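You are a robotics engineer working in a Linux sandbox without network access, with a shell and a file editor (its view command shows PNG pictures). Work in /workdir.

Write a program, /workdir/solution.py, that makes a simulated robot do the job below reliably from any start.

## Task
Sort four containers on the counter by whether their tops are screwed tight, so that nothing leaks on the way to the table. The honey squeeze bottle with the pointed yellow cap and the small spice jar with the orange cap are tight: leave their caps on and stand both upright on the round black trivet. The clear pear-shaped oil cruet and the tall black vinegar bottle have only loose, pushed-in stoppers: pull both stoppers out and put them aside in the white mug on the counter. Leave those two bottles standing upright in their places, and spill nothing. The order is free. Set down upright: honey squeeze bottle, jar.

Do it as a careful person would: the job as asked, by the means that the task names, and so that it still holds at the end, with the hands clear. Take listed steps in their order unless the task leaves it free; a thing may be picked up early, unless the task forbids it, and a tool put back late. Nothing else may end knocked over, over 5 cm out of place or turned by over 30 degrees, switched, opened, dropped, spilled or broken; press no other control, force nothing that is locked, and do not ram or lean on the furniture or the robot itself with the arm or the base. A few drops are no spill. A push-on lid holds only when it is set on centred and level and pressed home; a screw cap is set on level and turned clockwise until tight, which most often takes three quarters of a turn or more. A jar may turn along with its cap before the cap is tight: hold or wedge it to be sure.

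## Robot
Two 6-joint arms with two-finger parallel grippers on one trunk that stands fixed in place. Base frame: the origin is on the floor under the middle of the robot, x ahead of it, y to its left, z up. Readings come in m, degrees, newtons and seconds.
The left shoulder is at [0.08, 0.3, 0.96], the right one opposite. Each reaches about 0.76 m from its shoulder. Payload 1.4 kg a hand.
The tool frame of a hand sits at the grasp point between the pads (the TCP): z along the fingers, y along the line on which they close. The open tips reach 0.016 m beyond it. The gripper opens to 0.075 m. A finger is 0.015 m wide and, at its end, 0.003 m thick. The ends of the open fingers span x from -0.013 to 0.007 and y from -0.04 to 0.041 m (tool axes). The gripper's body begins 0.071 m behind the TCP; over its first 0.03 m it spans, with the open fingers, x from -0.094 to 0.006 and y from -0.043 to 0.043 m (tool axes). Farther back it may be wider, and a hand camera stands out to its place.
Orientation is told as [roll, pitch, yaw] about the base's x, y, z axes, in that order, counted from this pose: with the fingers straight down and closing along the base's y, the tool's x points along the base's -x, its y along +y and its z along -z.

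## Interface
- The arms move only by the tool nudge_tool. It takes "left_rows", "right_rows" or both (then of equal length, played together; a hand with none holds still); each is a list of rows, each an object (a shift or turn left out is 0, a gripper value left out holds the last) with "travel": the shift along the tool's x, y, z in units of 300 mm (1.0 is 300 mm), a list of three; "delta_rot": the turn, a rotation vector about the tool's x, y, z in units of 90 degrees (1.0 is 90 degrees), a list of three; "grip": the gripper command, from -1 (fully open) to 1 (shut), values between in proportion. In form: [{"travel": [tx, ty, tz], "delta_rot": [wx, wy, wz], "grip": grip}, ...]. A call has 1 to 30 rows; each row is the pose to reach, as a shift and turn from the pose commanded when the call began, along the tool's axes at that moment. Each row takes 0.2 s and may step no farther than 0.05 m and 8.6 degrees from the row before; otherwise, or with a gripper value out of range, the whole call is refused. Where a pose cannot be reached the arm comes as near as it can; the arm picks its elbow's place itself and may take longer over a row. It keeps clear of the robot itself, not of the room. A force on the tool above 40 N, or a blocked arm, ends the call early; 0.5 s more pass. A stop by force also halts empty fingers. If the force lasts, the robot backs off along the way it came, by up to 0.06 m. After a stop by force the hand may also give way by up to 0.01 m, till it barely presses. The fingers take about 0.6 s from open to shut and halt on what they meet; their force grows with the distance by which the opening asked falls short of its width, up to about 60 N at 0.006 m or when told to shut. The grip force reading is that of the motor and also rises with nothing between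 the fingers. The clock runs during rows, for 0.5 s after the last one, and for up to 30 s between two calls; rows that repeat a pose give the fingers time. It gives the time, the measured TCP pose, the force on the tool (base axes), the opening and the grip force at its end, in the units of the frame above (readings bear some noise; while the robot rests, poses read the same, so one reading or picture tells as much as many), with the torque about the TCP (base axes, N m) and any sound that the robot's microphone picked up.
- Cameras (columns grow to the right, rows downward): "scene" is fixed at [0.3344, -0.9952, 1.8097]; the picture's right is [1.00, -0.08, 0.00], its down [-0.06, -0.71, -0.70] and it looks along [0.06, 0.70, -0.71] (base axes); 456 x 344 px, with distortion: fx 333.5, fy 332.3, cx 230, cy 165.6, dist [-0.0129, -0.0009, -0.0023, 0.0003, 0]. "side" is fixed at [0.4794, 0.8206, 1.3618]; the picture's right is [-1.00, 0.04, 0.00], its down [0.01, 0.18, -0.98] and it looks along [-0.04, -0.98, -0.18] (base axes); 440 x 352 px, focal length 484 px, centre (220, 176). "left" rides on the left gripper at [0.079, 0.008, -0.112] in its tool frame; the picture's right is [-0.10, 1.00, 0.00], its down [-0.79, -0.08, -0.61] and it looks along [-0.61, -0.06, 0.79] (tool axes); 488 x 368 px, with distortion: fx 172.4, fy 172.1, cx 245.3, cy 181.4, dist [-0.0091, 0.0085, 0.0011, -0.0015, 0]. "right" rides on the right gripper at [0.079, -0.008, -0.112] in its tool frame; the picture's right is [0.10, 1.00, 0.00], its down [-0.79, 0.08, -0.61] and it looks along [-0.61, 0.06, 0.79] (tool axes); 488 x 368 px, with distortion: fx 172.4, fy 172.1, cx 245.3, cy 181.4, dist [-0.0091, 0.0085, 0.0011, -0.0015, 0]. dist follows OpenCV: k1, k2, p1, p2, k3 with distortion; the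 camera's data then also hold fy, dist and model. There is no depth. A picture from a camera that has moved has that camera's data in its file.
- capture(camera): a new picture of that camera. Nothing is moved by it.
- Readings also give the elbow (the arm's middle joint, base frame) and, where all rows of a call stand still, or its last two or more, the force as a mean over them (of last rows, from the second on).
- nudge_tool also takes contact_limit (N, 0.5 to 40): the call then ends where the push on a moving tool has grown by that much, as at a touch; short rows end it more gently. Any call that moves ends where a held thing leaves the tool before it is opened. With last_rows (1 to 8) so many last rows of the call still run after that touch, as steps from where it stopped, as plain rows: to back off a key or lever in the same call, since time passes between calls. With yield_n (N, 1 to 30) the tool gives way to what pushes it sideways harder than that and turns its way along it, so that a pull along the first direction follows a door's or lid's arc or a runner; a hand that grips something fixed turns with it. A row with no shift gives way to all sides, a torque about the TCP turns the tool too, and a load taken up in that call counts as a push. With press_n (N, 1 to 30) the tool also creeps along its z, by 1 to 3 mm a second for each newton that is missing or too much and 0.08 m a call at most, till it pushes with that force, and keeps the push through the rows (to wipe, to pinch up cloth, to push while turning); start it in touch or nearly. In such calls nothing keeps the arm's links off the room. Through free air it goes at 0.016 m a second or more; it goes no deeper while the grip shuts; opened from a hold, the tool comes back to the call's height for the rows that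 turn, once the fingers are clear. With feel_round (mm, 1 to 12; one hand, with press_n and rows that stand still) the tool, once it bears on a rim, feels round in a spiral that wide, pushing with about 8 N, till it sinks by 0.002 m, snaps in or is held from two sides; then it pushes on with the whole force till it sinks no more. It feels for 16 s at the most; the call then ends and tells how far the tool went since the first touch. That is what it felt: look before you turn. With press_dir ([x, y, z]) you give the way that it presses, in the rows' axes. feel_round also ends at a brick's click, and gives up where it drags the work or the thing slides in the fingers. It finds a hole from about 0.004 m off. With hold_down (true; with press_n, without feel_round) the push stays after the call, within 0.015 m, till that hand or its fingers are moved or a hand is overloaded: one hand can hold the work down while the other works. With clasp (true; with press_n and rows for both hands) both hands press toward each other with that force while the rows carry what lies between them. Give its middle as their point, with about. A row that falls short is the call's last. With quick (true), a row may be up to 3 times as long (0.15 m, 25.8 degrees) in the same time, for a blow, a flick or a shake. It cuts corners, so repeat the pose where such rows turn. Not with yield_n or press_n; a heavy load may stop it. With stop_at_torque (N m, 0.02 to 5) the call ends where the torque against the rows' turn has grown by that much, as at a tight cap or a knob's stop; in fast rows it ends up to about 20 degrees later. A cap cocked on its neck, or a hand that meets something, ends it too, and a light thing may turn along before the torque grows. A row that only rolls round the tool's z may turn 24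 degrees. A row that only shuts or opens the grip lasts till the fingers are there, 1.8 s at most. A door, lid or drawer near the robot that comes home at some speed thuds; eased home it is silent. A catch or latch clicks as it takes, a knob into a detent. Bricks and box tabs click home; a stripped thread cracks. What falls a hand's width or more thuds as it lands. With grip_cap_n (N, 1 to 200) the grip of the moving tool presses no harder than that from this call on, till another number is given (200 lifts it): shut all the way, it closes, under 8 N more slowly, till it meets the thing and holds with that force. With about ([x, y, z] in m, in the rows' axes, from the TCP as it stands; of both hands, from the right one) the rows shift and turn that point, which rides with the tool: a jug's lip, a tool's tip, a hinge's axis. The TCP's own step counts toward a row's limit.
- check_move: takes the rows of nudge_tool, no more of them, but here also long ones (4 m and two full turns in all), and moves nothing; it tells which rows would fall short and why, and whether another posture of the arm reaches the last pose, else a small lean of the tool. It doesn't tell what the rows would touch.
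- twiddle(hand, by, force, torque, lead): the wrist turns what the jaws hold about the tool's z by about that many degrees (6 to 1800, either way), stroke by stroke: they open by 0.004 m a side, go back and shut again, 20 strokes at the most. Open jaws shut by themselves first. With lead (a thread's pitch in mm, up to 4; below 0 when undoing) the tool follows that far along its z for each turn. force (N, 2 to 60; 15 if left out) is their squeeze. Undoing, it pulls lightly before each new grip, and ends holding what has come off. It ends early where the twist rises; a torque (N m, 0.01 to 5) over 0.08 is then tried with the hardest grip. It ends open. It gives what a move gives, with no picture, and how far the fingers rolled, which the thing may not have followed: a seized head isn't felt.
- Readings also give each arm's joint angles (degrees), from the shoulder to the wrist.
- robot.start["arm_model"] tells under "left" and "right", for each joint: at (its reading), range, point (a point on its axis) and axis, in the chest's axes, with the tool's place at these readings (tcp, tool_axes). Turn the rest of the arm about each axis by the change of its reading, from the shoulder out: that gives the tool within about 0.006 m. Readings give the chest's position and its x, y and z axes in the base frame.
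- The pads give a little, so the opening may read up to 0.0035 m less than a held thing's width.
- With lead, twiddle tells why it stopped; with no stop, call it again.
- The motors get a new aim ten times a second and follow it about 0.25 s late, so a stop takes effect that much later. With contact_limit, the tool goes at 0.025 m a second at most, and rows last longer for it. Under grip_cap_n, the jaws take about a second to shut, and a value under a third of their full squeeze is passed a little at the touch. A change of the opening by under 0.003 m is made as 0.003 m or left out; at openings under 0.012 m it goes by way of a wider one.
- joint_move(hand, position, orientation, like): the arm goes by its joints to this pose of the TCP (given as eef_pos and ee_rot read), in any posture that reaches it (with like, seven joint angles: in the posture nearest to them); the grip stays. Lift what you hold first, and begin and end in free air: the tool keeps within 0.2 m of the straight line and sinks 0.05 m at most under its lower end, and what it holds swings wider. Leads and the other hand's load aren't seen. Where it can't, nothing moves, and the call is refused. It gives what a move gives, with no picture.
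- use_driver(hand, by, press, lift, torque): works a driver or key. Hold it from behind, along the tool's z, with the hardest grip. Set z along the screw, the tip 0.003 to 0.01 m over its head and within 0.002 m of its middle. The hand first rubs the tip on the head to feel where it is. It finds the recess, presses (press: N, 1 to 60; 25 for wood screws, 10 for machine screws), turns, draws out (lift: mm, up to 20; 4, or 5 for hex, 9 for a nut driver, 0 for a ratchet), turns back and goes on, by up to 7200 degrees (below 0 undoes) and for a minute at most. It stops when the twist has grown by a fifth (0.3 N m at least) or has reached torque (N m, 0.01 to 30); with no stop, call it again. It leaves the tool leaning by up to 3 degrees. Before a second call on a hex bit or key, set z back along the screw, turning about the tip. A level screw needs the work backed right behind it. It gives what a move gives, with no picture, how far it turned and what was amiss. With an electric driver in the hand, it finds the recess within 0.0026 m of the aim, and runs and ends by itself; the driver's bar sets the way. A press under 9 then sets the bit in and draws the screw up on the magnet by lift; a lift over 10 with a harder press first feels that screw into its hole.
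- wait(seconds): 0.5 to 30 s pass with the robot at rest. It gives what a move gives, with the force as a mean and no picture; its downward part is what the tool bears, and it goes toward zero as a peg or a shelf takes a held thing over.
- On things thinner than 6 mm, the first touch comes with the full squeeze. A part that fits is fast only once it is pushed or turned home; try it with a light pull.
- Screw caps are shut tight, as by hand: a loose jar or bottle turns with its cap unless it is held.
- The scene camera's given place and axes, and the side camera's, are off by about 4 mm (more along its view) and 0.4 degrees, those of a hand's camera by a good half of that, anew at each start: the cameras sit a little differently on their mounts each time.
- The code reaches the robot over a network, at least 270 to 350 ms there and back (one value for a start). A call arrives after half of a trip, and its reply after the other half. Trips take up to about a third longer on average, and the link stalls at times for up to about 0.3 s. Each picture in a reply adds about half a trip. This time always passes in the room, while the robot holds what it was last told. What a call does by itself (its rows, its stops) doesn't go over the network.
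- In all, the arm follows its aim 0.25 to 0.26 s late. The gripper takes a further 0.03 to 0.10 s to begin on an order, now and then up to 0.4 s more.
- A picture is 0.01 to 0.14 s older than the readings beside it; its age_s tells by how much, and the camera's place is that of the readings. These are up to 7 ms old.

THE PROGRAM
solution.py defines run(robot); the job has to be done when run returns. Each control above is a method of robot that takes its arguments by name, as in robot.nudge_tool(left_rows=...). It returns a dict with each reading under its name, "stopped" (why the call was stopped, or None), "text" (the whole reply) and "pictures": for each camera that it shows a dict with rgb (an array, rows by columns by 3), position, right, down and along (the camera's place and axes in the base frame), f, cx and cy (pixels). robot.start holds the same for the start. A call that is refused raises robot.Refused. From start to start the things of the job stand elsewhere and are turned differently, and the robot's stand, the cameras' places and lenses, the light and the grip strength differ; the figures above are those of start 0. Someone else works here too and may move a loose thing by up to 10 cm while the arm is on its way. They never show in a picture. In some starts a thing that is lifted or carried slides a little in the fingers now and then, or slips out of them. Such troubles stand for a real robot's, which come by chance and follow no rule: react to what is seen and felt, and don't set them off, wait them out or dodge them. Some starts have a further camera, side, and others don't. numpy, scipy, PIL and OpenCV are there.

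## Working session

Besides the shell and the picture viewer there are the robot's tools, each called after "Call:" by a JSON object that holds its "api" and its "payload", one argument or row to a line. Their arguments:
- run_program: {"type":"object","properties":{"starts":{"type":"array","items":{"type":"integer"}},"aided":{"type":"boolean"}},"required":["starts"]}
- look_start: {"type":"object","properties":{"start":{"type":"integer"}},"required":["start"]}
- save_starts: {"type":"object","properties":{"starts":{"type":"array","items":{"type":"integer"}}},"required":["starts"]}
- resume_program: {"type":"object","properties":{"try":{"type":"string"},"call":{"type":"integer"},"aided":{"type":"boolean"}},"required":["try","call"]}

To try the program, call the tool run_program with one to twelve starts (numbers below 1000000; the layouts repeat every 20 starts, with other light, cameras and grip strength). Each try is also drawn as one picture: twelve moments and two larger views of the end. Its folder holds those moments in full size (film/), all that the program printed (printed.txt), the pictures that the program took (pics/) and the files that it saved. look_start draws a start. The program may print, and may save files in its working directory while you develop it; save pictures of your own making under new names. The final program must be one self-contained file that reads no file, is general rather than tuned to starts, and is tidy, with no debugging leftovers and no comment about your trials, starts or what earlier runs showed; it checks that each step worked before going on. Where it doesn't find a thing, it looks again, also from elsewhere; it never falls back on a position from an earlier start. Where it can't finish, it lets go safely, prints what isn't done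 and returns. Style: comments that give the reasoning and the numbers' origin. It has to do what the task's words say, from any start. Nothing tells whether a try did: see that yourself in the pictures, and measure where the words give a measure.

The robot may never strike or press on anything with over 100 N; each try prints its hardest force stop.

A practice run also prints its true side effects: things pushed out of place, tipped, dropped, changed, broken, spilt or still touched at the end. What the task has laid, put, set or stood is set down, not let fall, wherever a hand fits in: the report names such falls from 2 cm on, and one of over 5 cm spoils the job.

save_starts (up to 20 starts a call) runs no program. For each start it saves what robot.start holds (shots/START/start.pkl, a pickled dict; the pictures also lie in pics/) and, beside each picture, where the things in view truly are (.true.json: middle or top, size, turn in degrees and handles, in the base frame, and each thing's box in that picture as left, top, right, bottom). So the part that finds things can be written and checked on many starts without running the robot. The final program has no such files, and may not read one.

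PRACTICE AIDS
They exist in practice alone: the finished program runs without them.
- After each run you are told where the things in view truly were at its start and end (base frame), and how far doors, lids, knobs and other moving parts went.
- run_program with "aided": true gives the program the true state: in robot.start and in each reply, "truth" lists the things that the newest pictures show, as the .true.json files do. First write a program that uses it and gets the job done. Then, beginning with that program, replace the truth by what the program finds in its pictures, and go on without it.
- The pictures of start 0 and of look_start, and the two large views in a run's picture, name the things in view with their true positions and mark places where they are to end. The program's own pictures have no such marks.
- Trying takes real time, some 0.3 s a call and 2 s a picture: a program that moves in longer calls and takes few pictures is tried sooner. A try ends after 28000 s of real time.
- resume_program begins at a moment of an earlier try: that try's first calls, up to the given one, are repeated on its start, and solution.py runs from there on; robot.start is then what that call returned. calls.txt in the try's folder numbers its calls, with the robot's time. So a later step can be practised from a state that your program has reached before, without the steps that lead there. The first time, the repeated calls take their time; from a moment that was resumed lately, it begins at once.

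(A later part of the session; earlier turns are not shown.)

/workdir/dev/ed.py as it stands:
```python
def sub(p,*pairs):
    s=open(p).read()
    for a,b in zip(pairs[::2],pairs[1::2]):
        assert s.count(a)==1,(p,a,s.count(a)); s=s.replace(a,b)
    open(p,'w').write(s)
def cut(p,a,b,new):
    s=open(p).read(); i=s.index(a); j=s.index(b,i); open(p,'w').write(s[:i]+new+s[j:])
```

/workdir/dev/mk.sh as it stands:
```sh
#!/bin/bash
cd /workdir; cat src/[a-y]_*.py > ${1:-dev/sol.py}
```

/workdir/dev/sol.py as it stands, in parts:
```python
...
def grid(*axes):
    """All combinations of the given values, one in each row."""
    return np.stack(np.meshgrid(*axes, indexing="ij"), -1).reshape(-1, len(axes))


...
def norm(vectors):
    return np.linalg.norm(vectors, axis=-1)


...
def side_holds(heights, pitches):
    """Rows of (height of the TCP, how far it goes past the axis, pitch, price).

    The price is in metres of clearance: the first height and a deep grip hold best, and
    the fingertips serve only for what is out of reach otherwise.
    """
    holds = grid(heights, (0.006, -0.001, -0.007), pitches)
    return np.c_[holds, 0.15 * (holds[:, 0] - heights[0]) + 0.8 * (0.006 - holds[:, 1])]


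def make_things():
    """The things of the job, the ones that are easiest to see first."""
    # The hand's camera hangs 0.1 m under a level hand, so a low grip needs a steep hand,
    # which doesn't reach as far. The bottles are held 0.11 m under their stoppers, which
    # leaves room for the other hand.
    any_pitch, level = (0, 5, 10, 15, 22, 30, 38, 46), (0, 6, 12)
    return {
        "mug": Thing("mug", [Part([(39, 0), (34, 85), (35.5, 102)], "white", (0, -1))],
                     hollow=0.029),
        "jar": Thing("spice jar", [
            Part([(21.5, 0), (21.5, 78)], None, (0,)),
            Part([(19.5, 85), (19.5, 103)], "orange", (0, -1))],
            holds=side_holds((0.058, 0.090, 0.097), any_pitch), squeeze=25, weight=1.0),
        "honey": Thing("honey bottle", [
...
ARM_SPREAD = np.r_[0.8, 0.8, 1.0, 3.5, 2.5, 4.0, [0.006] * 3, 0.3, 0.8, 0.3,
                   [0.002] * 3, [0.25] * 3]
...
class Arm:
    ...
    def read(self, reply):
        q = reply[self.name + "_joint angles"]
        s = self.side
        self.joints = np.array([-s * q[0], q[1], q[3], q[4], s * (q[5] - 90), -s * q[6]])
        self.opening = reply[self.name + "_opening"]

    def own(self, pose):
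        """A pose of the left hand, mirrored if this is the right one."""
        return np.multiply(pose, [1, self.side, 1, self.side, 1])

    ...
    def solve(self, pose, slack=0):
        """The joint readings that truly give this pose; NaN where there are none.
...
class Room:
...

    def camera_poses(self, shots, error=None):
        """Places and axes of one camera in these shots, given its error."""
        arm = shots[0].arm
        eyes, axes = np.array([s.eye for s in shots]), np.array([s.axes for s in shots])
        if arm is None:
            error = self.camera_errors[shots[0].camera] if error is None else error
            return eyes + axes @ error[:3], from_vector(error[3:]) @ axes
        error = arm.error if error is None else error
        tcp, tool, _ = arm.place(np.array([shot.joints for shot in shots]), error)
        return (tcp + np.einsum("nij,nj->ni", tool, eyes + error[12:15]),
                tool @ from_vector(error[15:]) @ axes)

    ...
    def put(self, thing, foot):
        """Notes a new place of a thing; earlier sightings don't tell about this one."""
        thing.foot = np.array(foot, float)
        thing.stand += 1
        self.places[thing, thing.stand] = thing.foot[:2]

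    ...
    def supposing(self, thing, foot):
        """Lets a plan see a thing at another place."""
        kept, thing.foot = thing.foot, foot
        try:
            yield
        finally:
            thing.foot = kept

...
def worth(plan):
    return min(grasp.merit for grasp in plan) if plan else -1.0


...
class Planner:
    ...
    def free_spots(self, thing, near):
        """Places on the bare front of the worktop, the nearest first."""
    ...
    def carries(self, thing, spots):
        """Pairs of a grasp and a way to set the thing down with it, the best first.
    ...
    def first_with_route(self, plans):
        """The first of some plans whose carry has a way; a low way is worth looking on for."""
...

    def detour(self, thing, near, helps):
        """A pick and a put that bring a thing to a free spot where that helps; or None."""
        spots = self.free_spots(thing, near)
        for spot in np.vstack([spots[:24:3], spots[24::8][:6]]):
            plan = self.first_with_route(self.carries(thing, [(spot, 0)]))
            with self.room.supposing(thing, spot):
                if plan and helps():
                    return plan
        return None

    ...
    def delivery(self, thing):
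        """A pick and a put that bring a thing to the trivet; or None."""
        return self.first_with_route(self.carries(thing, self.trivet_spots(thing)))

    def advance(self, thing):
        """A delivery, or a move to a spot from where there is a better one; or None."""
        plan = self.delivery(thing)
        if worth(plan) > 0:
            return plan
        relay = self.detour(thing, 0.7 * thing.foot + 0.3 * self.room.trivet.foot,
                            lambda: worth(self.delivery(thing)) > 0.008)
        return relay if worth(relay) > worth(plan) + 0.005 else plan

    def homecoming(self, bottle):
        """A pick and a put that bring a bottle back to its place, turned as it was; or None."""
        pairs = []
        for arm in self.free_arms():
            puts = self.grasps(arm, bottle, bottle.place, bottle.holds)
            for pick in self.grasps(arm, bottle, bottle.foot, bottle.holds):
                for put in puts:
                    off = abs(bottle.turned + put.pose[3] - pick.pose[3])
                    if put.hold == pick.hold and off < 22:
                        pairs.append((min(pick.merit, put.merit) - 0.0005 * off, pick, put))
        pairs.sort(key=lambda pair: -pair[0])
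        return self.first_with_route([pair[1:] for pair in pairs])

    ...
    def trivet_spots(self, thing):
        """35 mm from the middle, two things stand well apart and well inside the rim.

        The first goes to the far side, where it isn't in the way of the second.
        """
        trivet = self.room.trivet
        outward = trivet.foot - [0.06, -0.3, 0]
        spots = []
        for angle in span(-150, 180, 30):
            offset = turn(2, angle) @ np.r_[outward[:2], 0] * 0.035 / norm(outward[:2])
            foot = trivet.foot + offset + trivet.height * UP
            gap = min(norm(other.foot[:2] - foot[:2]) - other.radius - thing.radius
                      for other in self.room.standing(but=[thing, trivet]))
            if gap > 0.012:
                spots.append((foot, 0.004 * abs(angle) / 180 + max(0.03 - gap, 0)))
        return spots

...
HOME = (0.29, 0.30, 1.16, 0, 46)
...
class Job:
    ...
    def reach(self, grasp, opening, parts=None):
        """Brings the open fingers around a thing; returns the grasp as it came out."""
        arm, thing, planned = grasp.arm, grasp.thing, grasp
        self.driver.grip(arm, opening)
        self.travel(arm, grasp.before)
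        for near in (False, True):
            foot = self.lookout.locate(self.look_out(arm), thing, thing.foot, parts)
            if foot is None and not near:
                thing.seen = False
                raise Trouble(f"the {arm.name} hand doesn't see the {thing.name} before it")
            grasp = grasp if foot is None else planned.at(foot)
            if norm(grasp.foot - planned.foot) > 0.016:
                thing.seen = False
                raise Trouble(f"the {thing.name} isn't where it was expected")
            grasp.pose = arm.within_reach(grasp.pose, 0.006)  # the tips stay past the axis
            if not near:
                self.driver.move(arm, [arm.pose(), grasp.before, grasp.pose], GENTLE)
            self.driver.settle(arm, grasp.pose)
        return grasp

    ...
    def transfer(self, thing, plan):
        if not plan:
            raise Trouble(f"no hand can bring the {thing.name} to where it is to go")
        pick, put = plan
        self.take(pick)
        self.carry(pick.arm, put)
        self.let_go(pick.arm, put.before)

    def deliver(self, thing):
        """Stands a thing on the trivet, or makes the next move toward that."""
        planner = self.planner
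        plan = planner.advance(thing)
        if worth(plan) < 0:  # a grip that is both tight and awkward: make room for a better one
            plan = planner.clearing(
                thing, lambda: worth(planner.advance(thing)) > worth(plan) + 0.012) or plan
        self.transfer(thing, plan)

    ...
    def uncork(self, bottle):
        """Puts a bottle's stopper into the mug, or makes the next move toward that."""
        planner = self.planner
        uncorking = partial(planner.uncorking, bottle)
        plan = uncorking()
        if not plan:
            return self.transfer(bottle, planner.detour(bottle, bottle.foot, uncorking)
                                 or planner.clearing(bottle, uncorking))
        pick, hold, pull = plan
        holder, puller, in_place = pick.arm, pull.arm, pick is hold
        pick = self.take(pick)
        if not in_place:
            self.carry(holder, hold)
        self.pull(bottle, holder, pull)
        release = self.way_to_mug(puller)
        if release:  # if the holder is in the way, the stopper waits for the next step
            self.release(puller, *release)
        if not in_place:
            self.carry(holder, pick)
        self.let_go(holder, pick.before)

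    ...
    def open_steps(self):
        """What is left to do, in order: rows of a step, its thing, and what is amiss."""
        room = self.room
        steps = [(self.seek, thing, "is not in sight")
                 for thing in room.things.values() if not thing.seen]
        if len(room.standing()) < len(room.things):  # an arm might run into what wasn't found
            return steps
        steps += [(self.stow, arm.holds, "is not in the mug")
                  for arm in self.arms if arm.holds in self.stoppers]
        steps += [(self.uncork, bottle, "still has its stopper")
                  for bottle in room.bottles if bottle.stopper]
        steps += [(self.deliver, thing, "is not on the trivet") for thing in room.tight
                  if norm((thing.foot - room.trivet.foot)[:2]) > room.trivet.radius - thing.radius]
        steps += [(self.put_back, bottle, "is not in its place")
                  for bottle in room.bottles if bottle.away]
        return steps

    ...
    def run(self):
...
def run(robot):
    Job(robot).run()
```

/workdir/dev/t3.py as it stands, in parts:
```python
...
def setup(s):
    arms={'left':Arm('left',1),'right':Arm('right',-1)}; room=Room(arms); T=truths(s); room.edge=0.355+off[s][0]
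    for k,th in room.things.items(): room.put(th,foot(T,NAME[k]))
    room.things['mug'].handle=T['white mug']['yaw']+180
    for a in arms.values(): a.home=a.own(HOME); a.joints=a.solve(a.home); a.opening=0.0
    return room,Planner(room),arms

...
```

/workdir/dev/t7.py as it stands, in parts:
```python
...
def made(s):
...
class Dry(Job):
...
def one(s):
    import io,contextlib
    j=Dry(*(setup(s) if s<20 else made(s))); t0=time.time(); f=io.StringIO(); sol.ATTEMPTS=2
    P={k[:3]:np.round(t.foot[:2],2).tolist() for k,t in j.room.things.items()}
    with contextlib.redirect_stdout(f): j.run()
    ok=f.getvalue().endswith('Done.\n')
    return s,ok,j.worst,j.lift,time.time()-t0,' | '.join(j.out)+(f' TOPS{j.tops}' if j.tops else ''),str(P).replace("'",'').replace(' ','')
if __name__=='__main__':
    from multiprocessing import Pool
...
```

Call:
{"api": "run_program", "payload": {
  "starts": [18,13,2,5],
  "aided": true
}}

```text
start 18: the program ran to its end; ended at 103 s after 63 calls; force stops 0; side effects: none; picture: runs/029_start18/film.png
truly, at the start (base frame, m): honey bottle middle [0.649, 0.009, 0.997], turned 18.0 degrees; trivet top [0.561, -0.291, 0.948], turned 95.0 degrees; turmeric jar middle [0.616, 0.131, 0.98], turned 118.0 degrees; olive oil cruet middle [0.575, 0.374, 1.047], turned 33.0 degrees; olive oil cruet stopper middle [0.575, 0.374, 1.184], turned 33.0 degrees; white mug middle [0.504, 0.054, 0.981], turned 42.0 degrees; balsamic vinegar bottle middle [0.586, 0.205, 1.062], turned -108.0 degrees; balsamic vinegar bottle stopper middle [0.586, 0.205, 1.21], turned -108.0 degrees; trivet middle [0.561, -0.291, 0.939], turned 95.0 degrees; right top drawer middle [0.668, 0.314, 0.806], slid to 0.0 (shut 0.0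, open 0.38); turmeric jar cap middle [0.616, 0.131, 1.024], turned 118.0 degrees; far right drawer middle [0.668, -0.153, 0.806], slid to 0.0 (shut 0.0, open 0.38)
truly, at the end (base frame, m): honey bottle middle [0.649, 0.009, 0.997], turned 18.0 degrees; trivet top [0.561, -0.291, 0.948], turned 95.0 degrees; turmeric jar middle [0.616, 0.131, 0.98], turned 118.0 degrees; olive oil cruet middle [0.575, 0.374, 1.047], turned 33.0 degrees; olive oil cruet stopper middle [0.575, 0.374, 1.184], turned 33.0 degrees; white mug middle [0.504, 0.054, 0.981], turned 42.0 degrees; balsamic vinegar bottle middle [0.586, 0.205, 1.062], turned -108.0 degrees; balsamic vinegar bottle stopper middle [0.586, 0.205, 1.21], turned -108.0 degrees; trivet middle [0.561, -0.291, 0.939], turned 95.0 degrees; turmeric jar cap middle [0.616, 0.131, 1.024], turned 118.0 degrees
truly, parts that move: right top drawer slides from 0 (shut) to 380 (open) mm: 0 at the start, 0 to 0 on the way, 0 at the end; far right drawer slides from 0 (shut) to 380 (open) mm: 0 at the start, 0 to 0 on the way, 0 at the end; left browning dial turns from -125 (shut) to 125 (open) degrees: 25 at the start, 25 to 25 on the way, 25 at the end; right browning dial turns from -125 (shut) to 125 (open) degrees: 25 at the start, 25 to 25 on the way, 25 at the end; left toaster lever slides from 0 (shut) to 56 (open) mm: -0 at the start, -0 to -0 on the way, -0 at the end; right toaster lever slides from 0 (shut) to 56 (open) mm: -0 at the start, -0 to -0 on the way, -0 at the end; left toaster cancel button slides from 0 (shut) to 2 (open) mm: -0 at the start, -0 to -0 on the way, -0 at the end; right toaster cancel button slides from 0 (shut) to 2 (open) mm: -0 at the start, -0 to -0 on the way, -0 at the end
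Not done: the vinegar bottle still has its stopper; the oil cruet still has its stopper; the honey bottle is not on the trivet; the spice jar is not on the trivet.

start 13: the program ran to its end; ended at 319 s after 166 calls; force stops 0; side effects: none; picture: runs/029_start13/film.png
truly, at the start (base frame, m): honey bottle middle [0.613, 0.087, 0.997], turned -9.0 degrees; trivet top [0.566, -0.245, 0.948], turned 23.0 degrees; turmeric jar middle [0.649, 0.22, 0.98], turned 69.0 degrees; olive oil cruet middle [0.5, 0.369, 1.047], turned -89.0 degrees; olive oil cruet stopper middle [0.5, 0.369, 1.184], turned -89.0 degrees; white mug middle [0.504, 0.225, 0.981], turned -25.0 degrees; balsamic vinegar bottle middle [0.667, 0.298, 1.062], turned -179.0 degrees; balsamic vinegar bottle stopper middle [0.667, 0.298, 1.21], turned -179.0 degrees; trivet middle [0.566, -0.245, 0.939], turned 23.0 degrees; right top drawer middle [0.668, 0.314, 0.806], slid to 0.0 (shut 0.0, open 0.38); turmeric jar cap middle [0.649, 0.22, 1.024], turned 69.0 degrees; far right drawer middle [0.668, -0.153, 0.806], slid to 0.0 (shut 0.0, open 0.38); honey bottle cap middle [0.613, 0.087, 1.075], turned -9.0 degrees
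truly, at the end (base frame, m): honey bottle middle [0.613, 0.087, 0.997], turned -9.0 degrees; trivet top [0.566, -0.245, 0.948], turned 23.0 degrees; turmeric jar middle [0.66, 0.177, 0.98], turned 50.0 degrees; olive oil cruet middle [0.5, 0.369, 1.047], turned -89.0 degrees; olive oil cruet stopper middle [0.5, 0.369, 1.184], turned -89.0 degrees; white mug middle [0.504, 0.225, 0.981], turned -25.0 degrees; balsamic vinegar bottle middle [0.667, 0.298, 1.062], turned -179.0 degrees; balsamic vinegar bottle stopper middle [0.667, 0.298, 1.21], turned -179.0 degrees; trivet middle [0.566, -0.245, 0.939], turned 23.0 degrees; honey bottle cap middle [0.613, 0.087, 1.075], turned -9.0 degrees; turmeric jar cap middle [0.66, 0.177, 1.024], turned 50.0 degrees
truly, parts that move: right top drawer slides from 0 (shut) to 380 (open) mm: 0 at the start, 0 to 0 on the way, 0 at the end; far right drawer slides from 0 (shut) to 380 (open) mm: 0 at the start, 0 to 0 on the way, 0 at the end; right browning dial turns from -125 (shut) to 125 (open) degrees: 25 at the start, 25 to 25 on the way, 25 at the end; right toaster cancel button slides from 0 (shut) to 2 (open) mm: -0 at the start, -0 to -0 on the way, -0 at the end; left toaster cancel button slides from 0 (shut) to 2 (open) mm: -0 at the start, -0 to -0 on the way, -0 at the end; left browning dial turns from -125 (shut) to 125 (open) degrees: 25 at the start, 25 to 25 on the way, 25 at the end; right toaster lever slides from 0 (shut) to 56 (open) mm: -0 at the start, -0 to -0 on the way, -0 at the end; left toaster lever slides from 0 (shut) to 56 (open) mm: -0 at the start, -0 to -0 on the way, -0 at the end
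Not done: the vinegar bottle still has its stopper; the oil cruet still has its stopper; the honey bottle is not on the trivet; the spice jar is not on the trivet.

start 2: the program ran to its end; ended at 78 s after 47 calls; force stops 0; side effects: none; picture: runs/029_start2/film.png
truly, at the start (base frame, m): honey bottle middle [0.709, 0.114, 0.997], turned -63.0 degrees; trivet top [0.617, -0.051, 0.948], turned -97.0 degrees; turmeric jar middle [0.694, 0.193, 0.98], turned 9.0 degrees; olive oil cruet middle [0.605, 0.422, 1.047], turned -13.0 degrees; olive oil cruet stopper middle [0.605, 0.422, 1.184], turned -13.0 degrees; white mug middle [0.532, 0.138, 0.981], turned -139.0 degrees; balsamic vinegar bottle middle [0.663, 0.265, 1.062], turned -164.0 degrees; balsamic vinegar bottle stopper middle [0.663, 0.265, 1.21], turned -164.0 degrees; right top drawer middle [0.668, 0.414, 0.806], slid to 0.0 (shut 0.0, open 0.38); trivet middle [0.617, -0.051, 0.939], turned -97.0 degrees; turmeric jar cap middle [0.694, 0.193, 1.024], turned 9.0 degrees; far right drawer middle [0.668, -0.053, 0.806], slid to 0.0 (shut 0.0, open 0.38); kitchen scale middle [0.63, -0.6, 0.939], turned -90.0 degrees
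truly, at the end (base frame, m): honey bottle middle [0.709, 0.114, 0.997], turned -63.0 degrees; trivet top [0.617, -0.051, 0.948], turned -97.0 degrees; turmeric jar middle [0.694, 0.193, 0.98], turned 9.0 degrees; olive oil cruet middle [0.605, 0.422, 1.047], turned -13.0 degrees; olive oil cruet stopper middle [0.605, 0.422, 1.184], turned -13.0 degrees; white mug middle [0.532, 0.138, 0.981], turned -139.0 degrees; balsamic vinegar bottle middle [0.663, 0.265, 1.062], turned -164.0 degrees; balsamic vinegar bottle stopper middle [0.663, 0.265, 1.21], turned -164.0 degrees; turmeric jar cap middle [0.694, 0.193, 1.024], turned 9.0 degrees
truly, parts that move: right top drawer slides from 0 (shut) to 380 (open) mm: 0 at the start, 0 to 0 on the way, 0 at the end; far right drawer slides from 0 (shut) to 380 (open) mm: 0 at the start, 0 to 0 on the way, 0 at the end; right browning dial turns from -125 (shut) to 125 (open) degrees: 25 at the start, 25 to 25 on the way, 25 at the end; left browning dial turns from -125 (shut) to 125 (open) degrees: 25 at the start, 25 to 25 on the way, 25 at the end; right toaster lever slides from 0 (shut) to 56 (open) mm: -0 at the start, -0 to -0 on the way, -0 at the end; left toaster lever slides from 0 (shut) to 56 (open) mm: -0 at the start, -0 to -0 on the way, -0 at the end; left toaster cancel button slides from 0 (shut) to 2 (open) mm: -0 at the start, -0 to -0 on the way, -0 at the end
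Not done: the vinegar bottle still has its stopper; the oil cruet still has its stopper; the honey bottle is not on the trivet; the spice jar is not on the trivet.

start 5: the program ran to its end; ended at 326 s after 182 calls; force stops 0; side effects: none; picture: runs/029_start5/film.png
truly, at the start (base frame, m): honey bottle middle [0.618, -0.085, 0.997], turned -96.0 degrees; trivet top [0.49, -0.309, 0.948], turned -40.0 degrees; turmeric jar middle [0.573, 0.068, 0.98], turned -2.0 degrees; olive oil cruet middle [0.58, 0.278, 1.047], turned -90.0 degrees; olive oil cruet stopper middle [0.58, 0.278, 1.184], turned -90.0 degrees; white mug middle [0.458, -0.058, 0.981], turned 24.0 degrees; balsamic vinegar bottle middle [0.436, 0.161, 1.062], turned -4.0 degrees; balsamic vinegar bottle stopper middle [0.436, 0.161, 1.21], turned -4.0 degrees; trivet middle [0.49, -0.309, 0.939], turned -40.0 degrees; turmeric jar cap middle [0.573, 0.068, 1.024], turned -2.0 degrees; right top drawer middle [0.568, 0.214, 0.806], slid to 0.0 (shut 0.0, open 0.38); left browning dial middle [0.703, 0.187, 0.993], turned to 25.0 degrees (shut -125.0, open 125.0); left toaster cancel button middle [0.71, 0.187, 1.042], slid to -0.0 (shut 0.0, open 0.002)
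truly, at the end (base frame, m): honey bottle middle [0.618, -0.085, 0.997], turned -96.0 degrees; trivet top [0.49, -0.309, 0.948], turned -40.0 degrees; turmeric jar middle [0.553, 0.12, 0.98], turned 9.0 degrees; olive oil cruet middle [0.58, 0.278, 1.047], turned -90.0 degrees; olive oil cruet stopper middle [0.58, 0.278, 1.184], turned -90.0 degrees; white mug middle [0.458, -0.058, 0.981], turned 24.0 degrees; balsamic vinegar bottle middle [0.436, 0.161, 1.062], turned -4.0 degrees; balsamic vinegar bottle stopper middle [0.436, 0.161, 1.21], turned -4.0 degrees; trivet middle [0.49, -0.309, 0.939], turned -40.0 degrees; turmeric jar cap middle [0.553, 0.12, 1.024], turned 9.0 degrees; honey bottle cap middle [0.618, -0.085, 1.075], turned -96.0 degrees; butter dish cover middle [0.685, -0.26, 0.961], turned -96.0 degrees; butter middle [0.685, -0.257, 0.95], turned -96.0 degrees
truly, parts that move: right top drawer slides from 0 (shut) to 380 (open) mm: 0 at the start, 0 to 0 on the way, 0 at the end; left browning dial turns from -125 (shut) to 125 (open) degrees: 25 at the start, 25 to 25 on the way, 25 at the end; left toaster cancel button slides from 0 (shut) to 2 (open) mm: -0 at the start, -0 to -0 on the way, -0 at the end; microwave door button turns from 0 (shut) to 12 (open) degrees: -0 at the start, -0 to -0 on the way, -0 at the end; right browning dial turns from -125 (shut) to 125 (open) degrees: 25 at the start, 25 to 25 on the way, 25 at the end; microwave stop button slides from 0 (shut) to 2 (open) mm: -0 at the start, -0 to -0 on the way, -0 at the end; microwave start button slides from 0 (shut) to 2 (open) mm: -0 at the start, -0 to -0 on the way, -0 at the end; left toaster lever slides from 0 (shut) to 56 (open) mm: -0 at the start,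 -0 to -0 on the way, -0 at the end
Not done: the vinegar bottle still has its stopper; the oil cruet still has its stopper; the honey bottle is not on the trivet; the spice jar is not on the trivet.
```

```bash
cd /workdir; for s in 18 13 2 5; do echo == $s; grep -E "TOUCH|TIP|spot|PRINT|grip.* 25 " runs/029_start$s/trace.txt | cut -c1-150; done
```

```text
== 18
spot left [ 0.624       0.28        1.055      -2.03091424  0.        ] 0.02200000151991844
TOUCH left 115 tcp 116.6 cam 29.9 pitch -0.3 [-0.5, 0.0, 2.4]
TOUCH left 112 tcp 112.8 cam 26.3 pitch -0.2 [0.4, -0.6, 2.1]
TOUCH left 109 tcp 110.0 cam 23.7 pitch -0.1 [-0.1, 0.2, 1.4]
TOUCH left 106 tcp 106.5 cam 20.2 pitch -0.1 [0.3, 0.4, 2.7]
TOUCH left 103 tcp 105.5 cam 18.6 pitch -0.4 [0.4, 0.4, 2.6]
TOUCH left 100 tcp 105.4 cam 17.4 pitch -0.9 [-0.1, 0.2, 4.0]
TOUCH left 97 tcp 105.4 cam 17.4 pitch -0.9 [-1.4, -0.5, 4.2]
TOUCH left 94 tcp 107.4 cam 18.1 pitch -1.5 [-0.4, 0.4, 4.3]
spot right [ 0.624     -0.08       1.055     21.3093106  0.       ] 0.05600000238418579
TOUCH right 115 tcp 112.5 cam 27.6 pitch 0.5 [2.7, 0.5, 1.1]
TOUCH right 112 tcp 112.4 cam 26.8 pitch 0.2 [0.1, 0.1, 1.5]
TOUCH right 109 tcp 109.6 cam 24.3 pitch 0.3 [-0.1, 0.0, 1.5]
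TOUCH right 106 tcp 106.5 cam 20.0 pitch -0.2 [0.1, -0.2, 2.3]
TOUCH right 103 tcp 104.2 cam 17.7 pitch -0.2 [0.6, -0.1, 1.7]
TOUCH right 100 tcp 103.7 cam 16.6 pitch -0.5 [0.3, -0.3, 1.9]
TOUCH right 97 tcp 104.0 cam 16.4 pitch -0.7 [-0.4, -0.6, 3.2]
TOUCH right 94 tcp 105.1 cam 16.3 pitch -1.3 [-1.2, -1.0, 3.4]
TOUCH right 91 tcp 106.5 cam 16.4 pitch -1.9 [-1.6, -1.2, 5.1]
TIP 0.097 -0.01 no hand can bring the spice jar to where it is to go
TIP 0.097 -0.014 no hand can bring the spice jar to where it is to go
TIP 0.1 -0.014 no hand can bring the spice jar to where it is to go
TIP 0.097 -0.018 no hand can bring the spice jar to where it is to go
PRINT Not done: the vinegar bottle still has its stopper; the oil cruet still has its stopper; the honey bottle is not on the trivet; the spice jar is
== 13
spot left [  0.627       -0.1          1.055      -35.20172046   0.        ] 0.08400000488758087
TOUCH left 115 tcp 118.7 cam 31.7 pitch -0.5 [-1.2, 2.3, 1.2]
TOUCH left 112 tcp 115.8 cam 29.2 pitch -0.3 [1.5, 0.1, 2.0]
TOUCH left 109 tcp 111.7 cam 25.6 pitch -0.1 [-0.9, 0.1, 1.3]
TOUCH left 106 tcp 109.6 cam 22.8 pitch -0.4 [0.4, 0.4, 2.1]
TOUCH left 103 tcp 106.3 cam 19.8 pitch -0.3 [0.1, 0.3, 2.4]
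TOUCH left 100 tcp 103.1 cam 16.5 pitch -0.3 [1.6, -0.8, 2.4]
TOUCH left 97 tcp 102.3 cam 15.0 pitch -0.6 [0.9, -1.1, 2.9]
TOUCH left 94 tcp 103.1 cam 15.2 pitch -0.9 [0.8, -0.2, 3.6]
TOUCH left 91 tcp 104.3 cam 15.0 pitch -1.6 [2.4, -0.4, 4.9]
spot right [ 0.627      -0.02        1.055      26.28141102  0.        ] 0.07200574934482575
TOUCH right 115 tcp 108.3 cam 23.8 pitch 0.7 [4.8, 2.0, 0.0]
TOUCH right 112 tcp 112.9 cam 26.2 pitch -0.3 [2.1, 1.5, -0.4]
TOUCH right 109 tcp 109.0 cam 22.7 pitch -0.1 [0.5, -0.4, 1.0]
TOUCH right 106 tcp 109.0 cam 22.3 pitch -0.3 [0.9, -0.7, 2.4]
TOUCH right 103 tcp 104.3 cam 18.0 pitch -0.1 [-0.6, 0.1, 1.6]
TOUCH right 100 tcp 101.6 cam 15.5 pitch -0.0 [0.1, 0.4, 2.3]
TOUCH right 97 tcp 103.5 cam 15.7 pitch -0.8 [-0.7, -0.4, 3.9]
TOUCH right 94 tcp 104.2 cam 15.2 pitch -1.4 [-0.7, -0.7, 4.1]
TOUCH right 91 tcp 104.2 cam 15.2 pitch -1.4 [-1.3, -0.7, 4.4]
   grip[60] l 0 25 -> 0.0386
TIP 0.097 -0.01 ok [0.687 0.15  0.93 ] ([0.688, 0.152, 0.98], 0)
   grip[102] l 0 25 -> 0.0382
TIP 0.097 -0.014 ok [0.687 0.225 0.93 ] ([0.685, 0.225, 0.98], 0)
   grip[144] l 0 25 -> 0.0382
TIP 0.1 -0.014 ok [0.662 0.175 0.93 ] ([0.66, 0.177, 0.98], 0)
TIP 0.097 -0.018 no hand can bring the spice jar to where it is to go
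PRINT Not done: the vinegar bottle still has its stopper; the oil cruet still has its stopper; the honey bottle is not on the trivet; the spice jar is
== 2
spot left [ 0.627       0.22        1.055      -8.03104825  0.        ] 0.017547835386937063
TOUCH left 115 tcp 115.8 cam 29.1 pitch -0.3 [0.4, 0.6, 2.6]
TOUCH left 112 tcp 112.3 cam 25.8 pitch -0.2 [-0.1, 0.6, 2.2]
TOUCH left 109 tcp 109.3 cam 23.0 pitch -0.1 [2.2, 0.0, 1.4]
TOUCH left 106 tcp 106.4 cam 20.2 pitch -0.1 [-0.6, 0.3, 2.0]
TOUCH left 103 tcp 106.0 cam 19.1 pitch -0.4 [-0.3, 0.3, 2.1]
TOUCH left 100 tcp 107.4 cam 19.2 pitch -1.0 [-0.7, 0.2, 3.0]
TOUCH left 97 tcp 108.1 cam 18.7 pitch -1.6 [-1.6, 1.1, 4.5]
TOUCH left 94 tcp 108.7 cam 18.6 pitch -1.9 [-1.9, -0.5, 4.8]
spot right [ 0.637       0.1         1.055      34.73128275  0.        ] 0.010515300989151
TIP 0.097 -0.01 no hand can bring the spice jar to where it is to go
TIP 0.097 -0.014 no hand can bring the spice jar to where it is to go
TIP 0.1 -0.014 no hand can bring the spice jar to where it is to go
TIP 0.097 -0.018 no hand can bring the spice jar to where it is to go
PRINT Not done: the vinegar bottle still has its stopper; the oil cruet still has its stopper; the honey bottle is not on the trivet; the spice jar is
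== 5
spot left [ 0.535       0.24        1.055      -7.19923364  0.        ] 0.0190867937207222
TOUCH left 115 tcp 115.1 cam 29.7 pitch 0.3 [0.0, -0.1, 2.0]
TOUCH left 112 tcp 110.7 cam 24.9 pitch 0.1 [-1.3, 1.5, 2.6]
TOUCH left 109 tcp 108.4 cam 22.6 pitch 0.1 [0.2, -0.2, 2.3]
TOUCH left 106 tcp 105.4 cam 19.7 pitch 0.1 [0.3, -0.1, 2.8]
TOUCH left 103 tcp 106.0 cam 19.2 pitch -0.4 [-1.5, 0.1, 2.9]
TOUCH left 100 tcp 106.7 cam 18.5 pitch -1.0 [-1.2, 0.8, 4.3]
TOUCH left 97 tcp 108.6 cam 18.6 pitch -1.9 [-1.3, 0.0, 4.6]
TOUCH left 94 tcp 109.2 cam 18.5 pitch -2.2 [-0.8, 1.0, 6.3]
spot right [ 0.525      -0.14        1.055      18.98762409  0.        ] 0.041971148699522016
TOUCH right 115 tcp 114.5 cam 28.4 pitch -0.0 [-0.1, 0.3, 1.7]
TOUCH right 112 tcp 111.7 cam 26.3 pitch 0.3 [0.2, 0.1, 1.8]
TOUCH right 109 tcp 109.9 cam 24.0 pitch 0.1 [-0.9, 0.4, 1.5]
TOUCH right 106 tcp 106.0 cam 20.5 pitch 0.3 [-0.1, -1.1, 1.9]
TOUCH right 103 tcp 102.2 cam 16.5 pitch 0.2 [0.2, 0.2, 2.0]
TOUCH right 100 tcp 100.7 cam 14.8 pitch 0.1 [-0.3, -0.8, 3.0]
TOUCH right 97 tcp 101.8 cam 14.4 pitch -0.6 [0.1, 0.7, 3.8]
TOUCH right 94 tcp 104.1 cam 14.8 pitch -1.5 [-1.6, -1.2, 4.3]
TOUCH right 91 tcp 104.7 cam 14.1 pitch -2.1 [-1.9, -1.1, 5.8]
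   grip[63] r 0 25 -> 0.0384
TIP 0.097 -0.01 ok [0.56  0.125 0.93 ] ([0.555, 0.124, 0.98], 0)
   grip[95] r 0 25 -> 0.0384
TIP 0.097 -0.014 ok [0.535 0.075 0.93 ] ([0.531, 0.072, 0.98], 0)
   grip[128] r 0 25 -> 0.0384
TIP 0.1 -0.014 ok [0.585 0.075 0.93 ] ([0.583, 0.074, 0.98], 0)
   grip[163] r 0 25 -> 0.0384
TIP 0.097 -0.018 ok [0.56  0.125 0.93 ] ([0.553, 0.12, 0.98], 0)
PRINT Not done: the vinegar bottle still has its stopper; the oil cruet still has its stopper; the honey bottle is not on the trivet; the spice jar is
```

```bash
cd /workdir; cp -r src dev/old/src_v2; cat > /tmp/p.py <<'EOF'
import sys; sys.path.insert(0,'dev')
from ed import *
sub('src/b_things.py','''    The price is in metres of clearance: the first height and a deep grip hold best, and
    the fingertips serve only for what is out of reach otherwise.
    """
    holds = grid(heights, (0.006, -0.001, -0.007), pitches)
    return np.c_[holds, 0.15 * (holds[:, 0] - heights[0]) + 0.8 * (0.006 - holds[:, 1])]
''','''    The price is in metres of clearance: the first height and a deep grip hold best. The
    fingertips, 16 mm beyond the TCP, serve only for what is out of reach otherwise.
    """
    prices = {0.006: 0.0, -0.001: 0.0056, -0.007: 0.0104, -0.014: 0.025}  # by depth
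    return np.array([(height, depth, pitch, 0.15 * (height - heights[0]) + price)
                     for height in heights for depth, price in prices.items() for pitch in pitches])
''')
sub('src/b_things.py','(0, 5, 10, 15, 22, 30, 38, 46), (0, 6, 12)','(0, 3, 5, 10, 15, 22, 30, 38, 46), (0, 6, 12)')
sub('src/f_plan.py','''        plan = self.delivery(thing)
        if worth(plan) > 0:
            return plan
        relay = self.detour(thing, 0.7 * thing.foot + 0.3 * self.room.trivet.foot,
                            lambda: worth(self.delivery(thing)) > 0.008)
        return relay if worth(relay) > worth(plan) + 0.005 else plan
''','''        plan = self.delivery(thing)
        if worth(plan) > 0:
            return plan
        better = worth(plan) + 0.005
        for wanted in (0.008, better):  # an easy delivery, or else any that is better
            relay = self.detour(thing, 0.7 * thing.foot + 0.3 * self.room.trivet.foot,
                                lambda: worth(self.delivery(thing)) > wanted)
            if worth(relay) > better:
                return relay
        return plan

    def making_room(self, thing):
        """A new delivery of the other tight thing, if this one can then follow; or None."""
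        other = self.room.partner(thing)
        plan = self.delivery(other)
        with self.room.supposing(other, plan[1].foot if plan else None):
            return plan if plan and self.advance(thing) else None
''')
sub('src/f_plan.py','''        The first goes to the far side, where it isn't in the way of the second.
        """
        trivet = self.room.trivet
''','''        The first goes to the far side. Farther round than a right angle from there, it
        would leave the hand next to no room for the second.
        """
        trivet = self.room.trivet
        first = not self.room.on_trivet(self.room.partner(thing))
''')
sub('src/f_plan.py','0.004 * abs(angle) / 180 + max(0.03 - gap, 0)','first * 0.01 * (angle / 90) ** 2 + max(0.03 - gap, 0)')
sub('src/e_room.py','''    def camera_poses(self''','''    def partner(self, thing):
        """The other one of the two things that go on the trivet."""
        return next(other for other in self.tight if other is not thing)

    def on_trivet(self, thing):
        return norm((thing.foot - self.trivet.foot)[:2]) < self.trivet.radius - thing.radius

    def camera_poses(self''')
sub('src/i_job.py','''        steps += [(self.deliver, thing, "is not on the trivet") for thing in room.tight
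                  if norm((thing.foot - room.trivet.foot)[:2]) > room.trivet.radius - thing.radius]
''','''        steps += [(self.deliver, thing, "is not on the trivet")
                  for thing in room.tight if not room.on_trivet(thing)]
''')
sub('src/i_job.py','''worth(plan) + 0.012) or plan
        self.transfer(thing, plan)''','''worth(plan) + 0.012) or plan
        self.transfer(thing, plan or planner.making_room(thing))''')
sub('src/i_job.py','0.006)  # the tips stay past the axis','0.006)  # friction allows for that much')
EOF
python /tmp/p.py; dev/mk.sh; awk 'length>100' dev/sol.py; time python dev/t12.py
```

```text
0 | 13 l h97/-7 y-14 p5 m-6 (no vin: 34 l h97/-1 y-22 p5 m-4)| 2 r h97/-14 y17 p3 m-33 (no vin: 2 r h97/-14 y17 p3 m-33) => l h97/-14 y-14 p5 m-18 > [ 0.74 -0.05  0.93] clearing NONE 62s
1 | 1 l h97/-14 y-14 p3 m-32 (no vin: 4 l h97/-14 y-22 p5 m-25)| 0  (no vin: 0 ) => l h97/-14 y-14 p3 m-32 > [0.68 0.   0.93] clearing NONE 42s
2 | 0  (no vin: 0 )| 4 r h97/-14 y25 p5 m-25 (no vin: 4 r h97/-14 y25 p5 m-25) => r h97/-14 y25 p5 m-25 > [ 0.66 -0.26  0.95] clearing NONE 57s
3 | 1 l h97/-14 y-14 p3 m-34 (no vin: 2 l h97/-14 y-22 p3 m-33)| 25 r h90/-7 y25 p10 m-4 (no vin: 25 r h90/-7 y25 p10 m-4) => r h90/-7 y25 p10 m-4 > [ 0.65 -0.27  0.95] clearing NONE 69s
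4 | 15 l h97/-7 y-14 p5 m-7 (no vin: 46 l h90/-7 y-22 p10 m-1)| 0  (no vin: 0 ) => l h97/-7 y-14 p3 m-13 > [ 0.74 -0.05  0.93] clearing NONE 65s
5 | 20 l h97/-1 y-14 p5 m-3 (no vin: 49 l h90/-7 y-22 p10 m-1)| 7 r h97/-7 y25 p3 m-18 (no vin: 7 r h97/-7 y25 p3 m-18) => r h97/-7 y25 p3 m-18 > [ 0.66 -0.26  0.95] clearing NONE 66s
6 | 8 l h97/-7 y-14 p5 m-9 (no vin: 20 l h97/-7 y-22 p5 m-7)| 0  (no vin: 0 ) => l h97/-7 y-14 p5 m-9 > [ 0.66 -0.05  0.93] clearing NONE 48s
7 | 0  (no vin: 2 l h97/-14 y-22 p3 m-33)| 0  (no vin: 0 ) => NONE clearing vinegar bottle 35s
8 | 0  (no vin: 0 )| 7 r h97/-7 y17 p3 m-18 (no vin: 7 r h97/-7 y17 p3 m-18) => r h97/-7 y17 p3 m-18 > [ 0.66 -0.26  0.95] clearing NONE 60s
9 | 17 l h97/-1 y-14 p5 m-4 (no vin: 44 l h97/-1 y-22 p5 m-1)| 7 r h97/-7 y25 p3 m-19 (no vin: 7 r h97/-7 y25 p3 m-19) => r h97/-7 y25 p3 m-19 > [ 0.66 -0.26  0.95] clearing NONE 73s
10 | 11 l h97/-7 y-14 p5 m-8 (no vin: 33 l h97/-1 y-22 p5 m-4)| 0  (no vin: 0 ) => l h97/-14 y-14 p3 m-26 > [ 0.74 -0.05  0.93] clearing NONE 64s
11 | 19 l h97/-1 y-14 p5 m-5 (no vin: 49 l h90/-7 y-22 p10 m-1)| 0  (no vin: 0 ) => l h97/-1 y-14 p5 m-5 > [ 0.66 -0.05  0.93] clearing NONE 67s
12 | 42 l h90/-1 y-7 p10 m4 (no vin: 94 l h90/6 y-22 p10 m8)| 1 r h97/-14 y25 p3 m-35 (no vin: 1 r h97/-14 y25 p3 m-35) => l h90/-7 y-7 p10 m1 > [ 0.74 -0.05  0.93] 25s
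13 | 49 l h90/-1 y-7 p10 m6 (no vin: 111 l h90/6 y-22 p10 m10)| 3 r h97/-14 y25 p5 m-26 (no vin: 3 r h97/-14 y25 p5 m-26) => l h97/6 y-7 p5 m4 > [ 0.74 -0.05  0.93] 22s
14 | 0  (no vin: 0 )| 25 r h90/-7 y25 p10 m-5 (no vin: 25 r h90/-7 y25 p10 m-5) => r h97/-1 y25 p5 m-5 > [ 0.66 -0.26  0.95] clearing NONE 61s
15 | 1 l h97/-14 y-14 p3 m-34 (no vin: 3 l h97/-14 y-22 p3 m-32)| 0  (no vin: 0 ) => l h97/-14 y-14 p3 m-34 > [ 0.66 -0.05  0.93] clearing NONE 48s
real	7m14.511s
user	14m4.702s
sys	0m13.022s
```

```bash
cd /workdir; cat > /tmp/p.py <<'EOF'
import sys; sys.path.insert(0,'dev')
from ed import *
import re
s=open('src/f_plan.py').read()
a=s.index('    def detour(self'); b=s.index('    def homecoming(')
s=s[:a]+'''    def after(self, plan, sequel):
        """What a function would give once a pick and a put have been carried out."""
        with self.room.supposing(plan[0].thing, plan[1].foot):
            return sequel()

    def detours(self, thing, near):
        """Picks and puts that bring a thing to free spots, the nearest first."""
        spots = self.free_spots(thing, near)
        for spot in np.vstack([spots[:24:3], spots[24::8][:6]]):
            plan = self.first_with_route(self.carries(thing, [(spot, 0)]))
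            if plan:
                yield plan

    def shifting(self, bottle, helps):
        """A pick and a put that bring a bottle to a free spot where that helps; or None."""
        plans = self.detours(bottle, bottle.foot)
        return next((plan for plan in plans if self.after(plan, helps)), None)

    def clearing(self, thing, helps):
        """A pick and a put that take a bottle out of a thing's way, if that helps; or None."""
        for bottle in sorted(self.room.bottles, key=lambda b: norm(b.foot - thing.foot)):
            with self.room.supposing(bottle, None):
                in_the_way = bottle is not thing and helps()
            plan = in_the_way and self.shifting(bottle, helps)
            if plan:
                return plan
        return None

    def delivery(self, thing):
        """A pick and a put that bring a thing to the trivet; or None."""
        return self.first_with_route(self.carries(thing, self.trivet_spots(thing)))

    def advance(self, thing):
        """A delivery, or a move to a spot from where there is a better one; or None."""
        plan = self.delivery(thing)
        if worth(plan) > 0:
            return plan
        relays = []
        for relay in self.detours(thing, 0.7 * thing.foot + 0.3 * self.room.trivet.foot):
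            now, then = worth(relay), worth(self.after(relay, partial(self.delivery, thing)))
            if min(now, then) > worth(plan) + 0.005:
                relays.append((now + then, relay))
                if now > 0 and then > 0.008:  # both are easy, so there is no need to look on
                    break
        return max(relays, key=lambda relay: relay[0])[1] if relays else plan

    def making_room(self, thing):
        """A new delivery of the other tight thing, if this one can then follow; or None."""
        plan = self.delivery(self.room.partner(thing))
        return plan if plan and self.after(plan, partial(self.advance, thing)) else None

'''+s[b:]
open('src/f_plan.py','w').write(s)
sub('src/i_job.py','planner.detour(bottle, bottle.foot, uncorking)','planner.shifting(bottle, uncorking)')
EOF
python /tmp/p.py; dev/mk.sh; awk 'length>100' dev/sol.py; grep -n "detour" dev/sol.py; cat > dev/t17.py <<'EOF'
"""Whole dry job with random arm errors: argument = list of (layout, seed)."""
from t7 import *
def one2(x):
    import io,contextlib
    s,seed=x; room,pl,arms=setup(s) if s<20 else made(s); rng=np.random.default_rng([s,seed])
    for a in arms.values():
        a.error[:]=rng.normal(size=18)*ARM_SPREAD*(seed>0); a.joints=a.solve(a.own(HOME))
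    for t in room.things.values(): room.put(t,t.foot+np.r_[rng.normal(size=2)*0.002,0])
    room.edge+=rng.normal()*0.005; pl.random=rng
    j=Dry(room,pl,arms); t0=time.time(); f=io.StringIO(); sol.ATTEMPTS=2
    with contextlib.redirect_stdout(f): j.run()
    return x,f.getvalue().endswith('Done.\n'),j.worst,j.lift,time.time()-t0,' | '.join(j.out)+(f' TOPS{j.tops}' if j.tops else '')
if __name__=='__main__':
    from multiprocessing import Pool
    for x,ok,w,l,t,o in Pool(2).imap(one2,eval(sys.argv[1])):
        print(x,'ok' if ok else 'FAIL',f'w{w*1000:.0f} l{l*1000:.0f} {t:.0f}s',o,flush=True)
EOF
nohup python dev/t17.py "[(17,k) for k in range(12)]+[(s,k) for k in (1,2,3,4) for s in range(20) if s!=17]" > /tmp/t17.txt 2>&1 &
sleep 570; cut -c1-330 /tmp/t17.txt
```

```text
1068:    def detours(self, thing, near):
1078:        plans = self.detours(bottle, bottle.foot)
1101:        for relay in self.detours(thing, 0.7 * thing.foot + 0.3 * self.room.trivet.foot):
(17, 0) ok w-5 l122 97s vin waits | coil l h115/6 y-2 p0 m25>m25 6/0 | hon r h126/6 y-12 p0 m3>m17 4/74 | ~spi l h97/-1 y-14 p5 m-5>m3 2/0 | spi r h58/6 y14 p22 m19>m20 5/0
(17, 1) ok w-0 l112 84s vin waits | coil l h115/6 y-2 p0 m25>m24 5/0 | hon r h126/6 y-12 p0 m3>m17 6/64 | ~spi l h97/6 y-14 p5 m-0>m16 2/0 | spi r h58/6 y37 p30 m20>m20 4/0
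(17, 2) ok w1 l116 40s vin waits | coil l h115/6 y-2 p0 m25>m24 5/0 | hon r h126/6 y-11 p0 m1>m16 6/68 | ~spi l h97/6 y-14 p5 m1>m8 2/0 | spi r h90/6 y-13 p10 m9>m16 4/0
(17, 3) ok w0 l85 27s vin waits | coil l h115/6 y6 p0 m25>m25 5/0 | hon r h126/6 y-12 p5 m14>m17 6/37 | spi r h97/6 y25 p5 m0>m16 5/0
(17, 4) ok w-25 l104 306s vin waits | coil l h115/6 y-2 p0 m25>m24 5/0 | hon r h126/-1 y-4 p0 m-11>m11 7/56 | ~spi l h97/-14 y-14 p5 m-25>m-9 2/0 | spi r h58/6 y14 p15 m19>m18 6/0 TOPS[('hon', 7, -1)]
(17, 5) ok w-34 l48 283s vin waits | coil l h115/6 y-2 p0 m25>m24 5/0 | hon r h126/-1 y-12 p0 m-3>m11 6/0 | spi r h97/-14 y17 p3 m-34>m-9 9/0
(17, 6) ok w-10 l116 87s vin waits | coil l h115/6 y-10 p0 m25>m25 5/0 | hon r h126/6 y-11 p0 m3>m17 6/68 | ~spi l h97/-1 y-14 p5 m-10>m10 2/0 | spi r h58/6 y37 p30 m20>m20 4/0
(17, 7) ok w-20 l107 122s vin waits | coil l h115/6 y6 p0 m25>m24 5/0 | ~hon r h126/6 y-12 p0 m2>m6 2/0 | hon r h126/6 y-2 p5 m10>m17 5/59 | spi r h97/-7 y25 p3 m-20>m6 6/0
```

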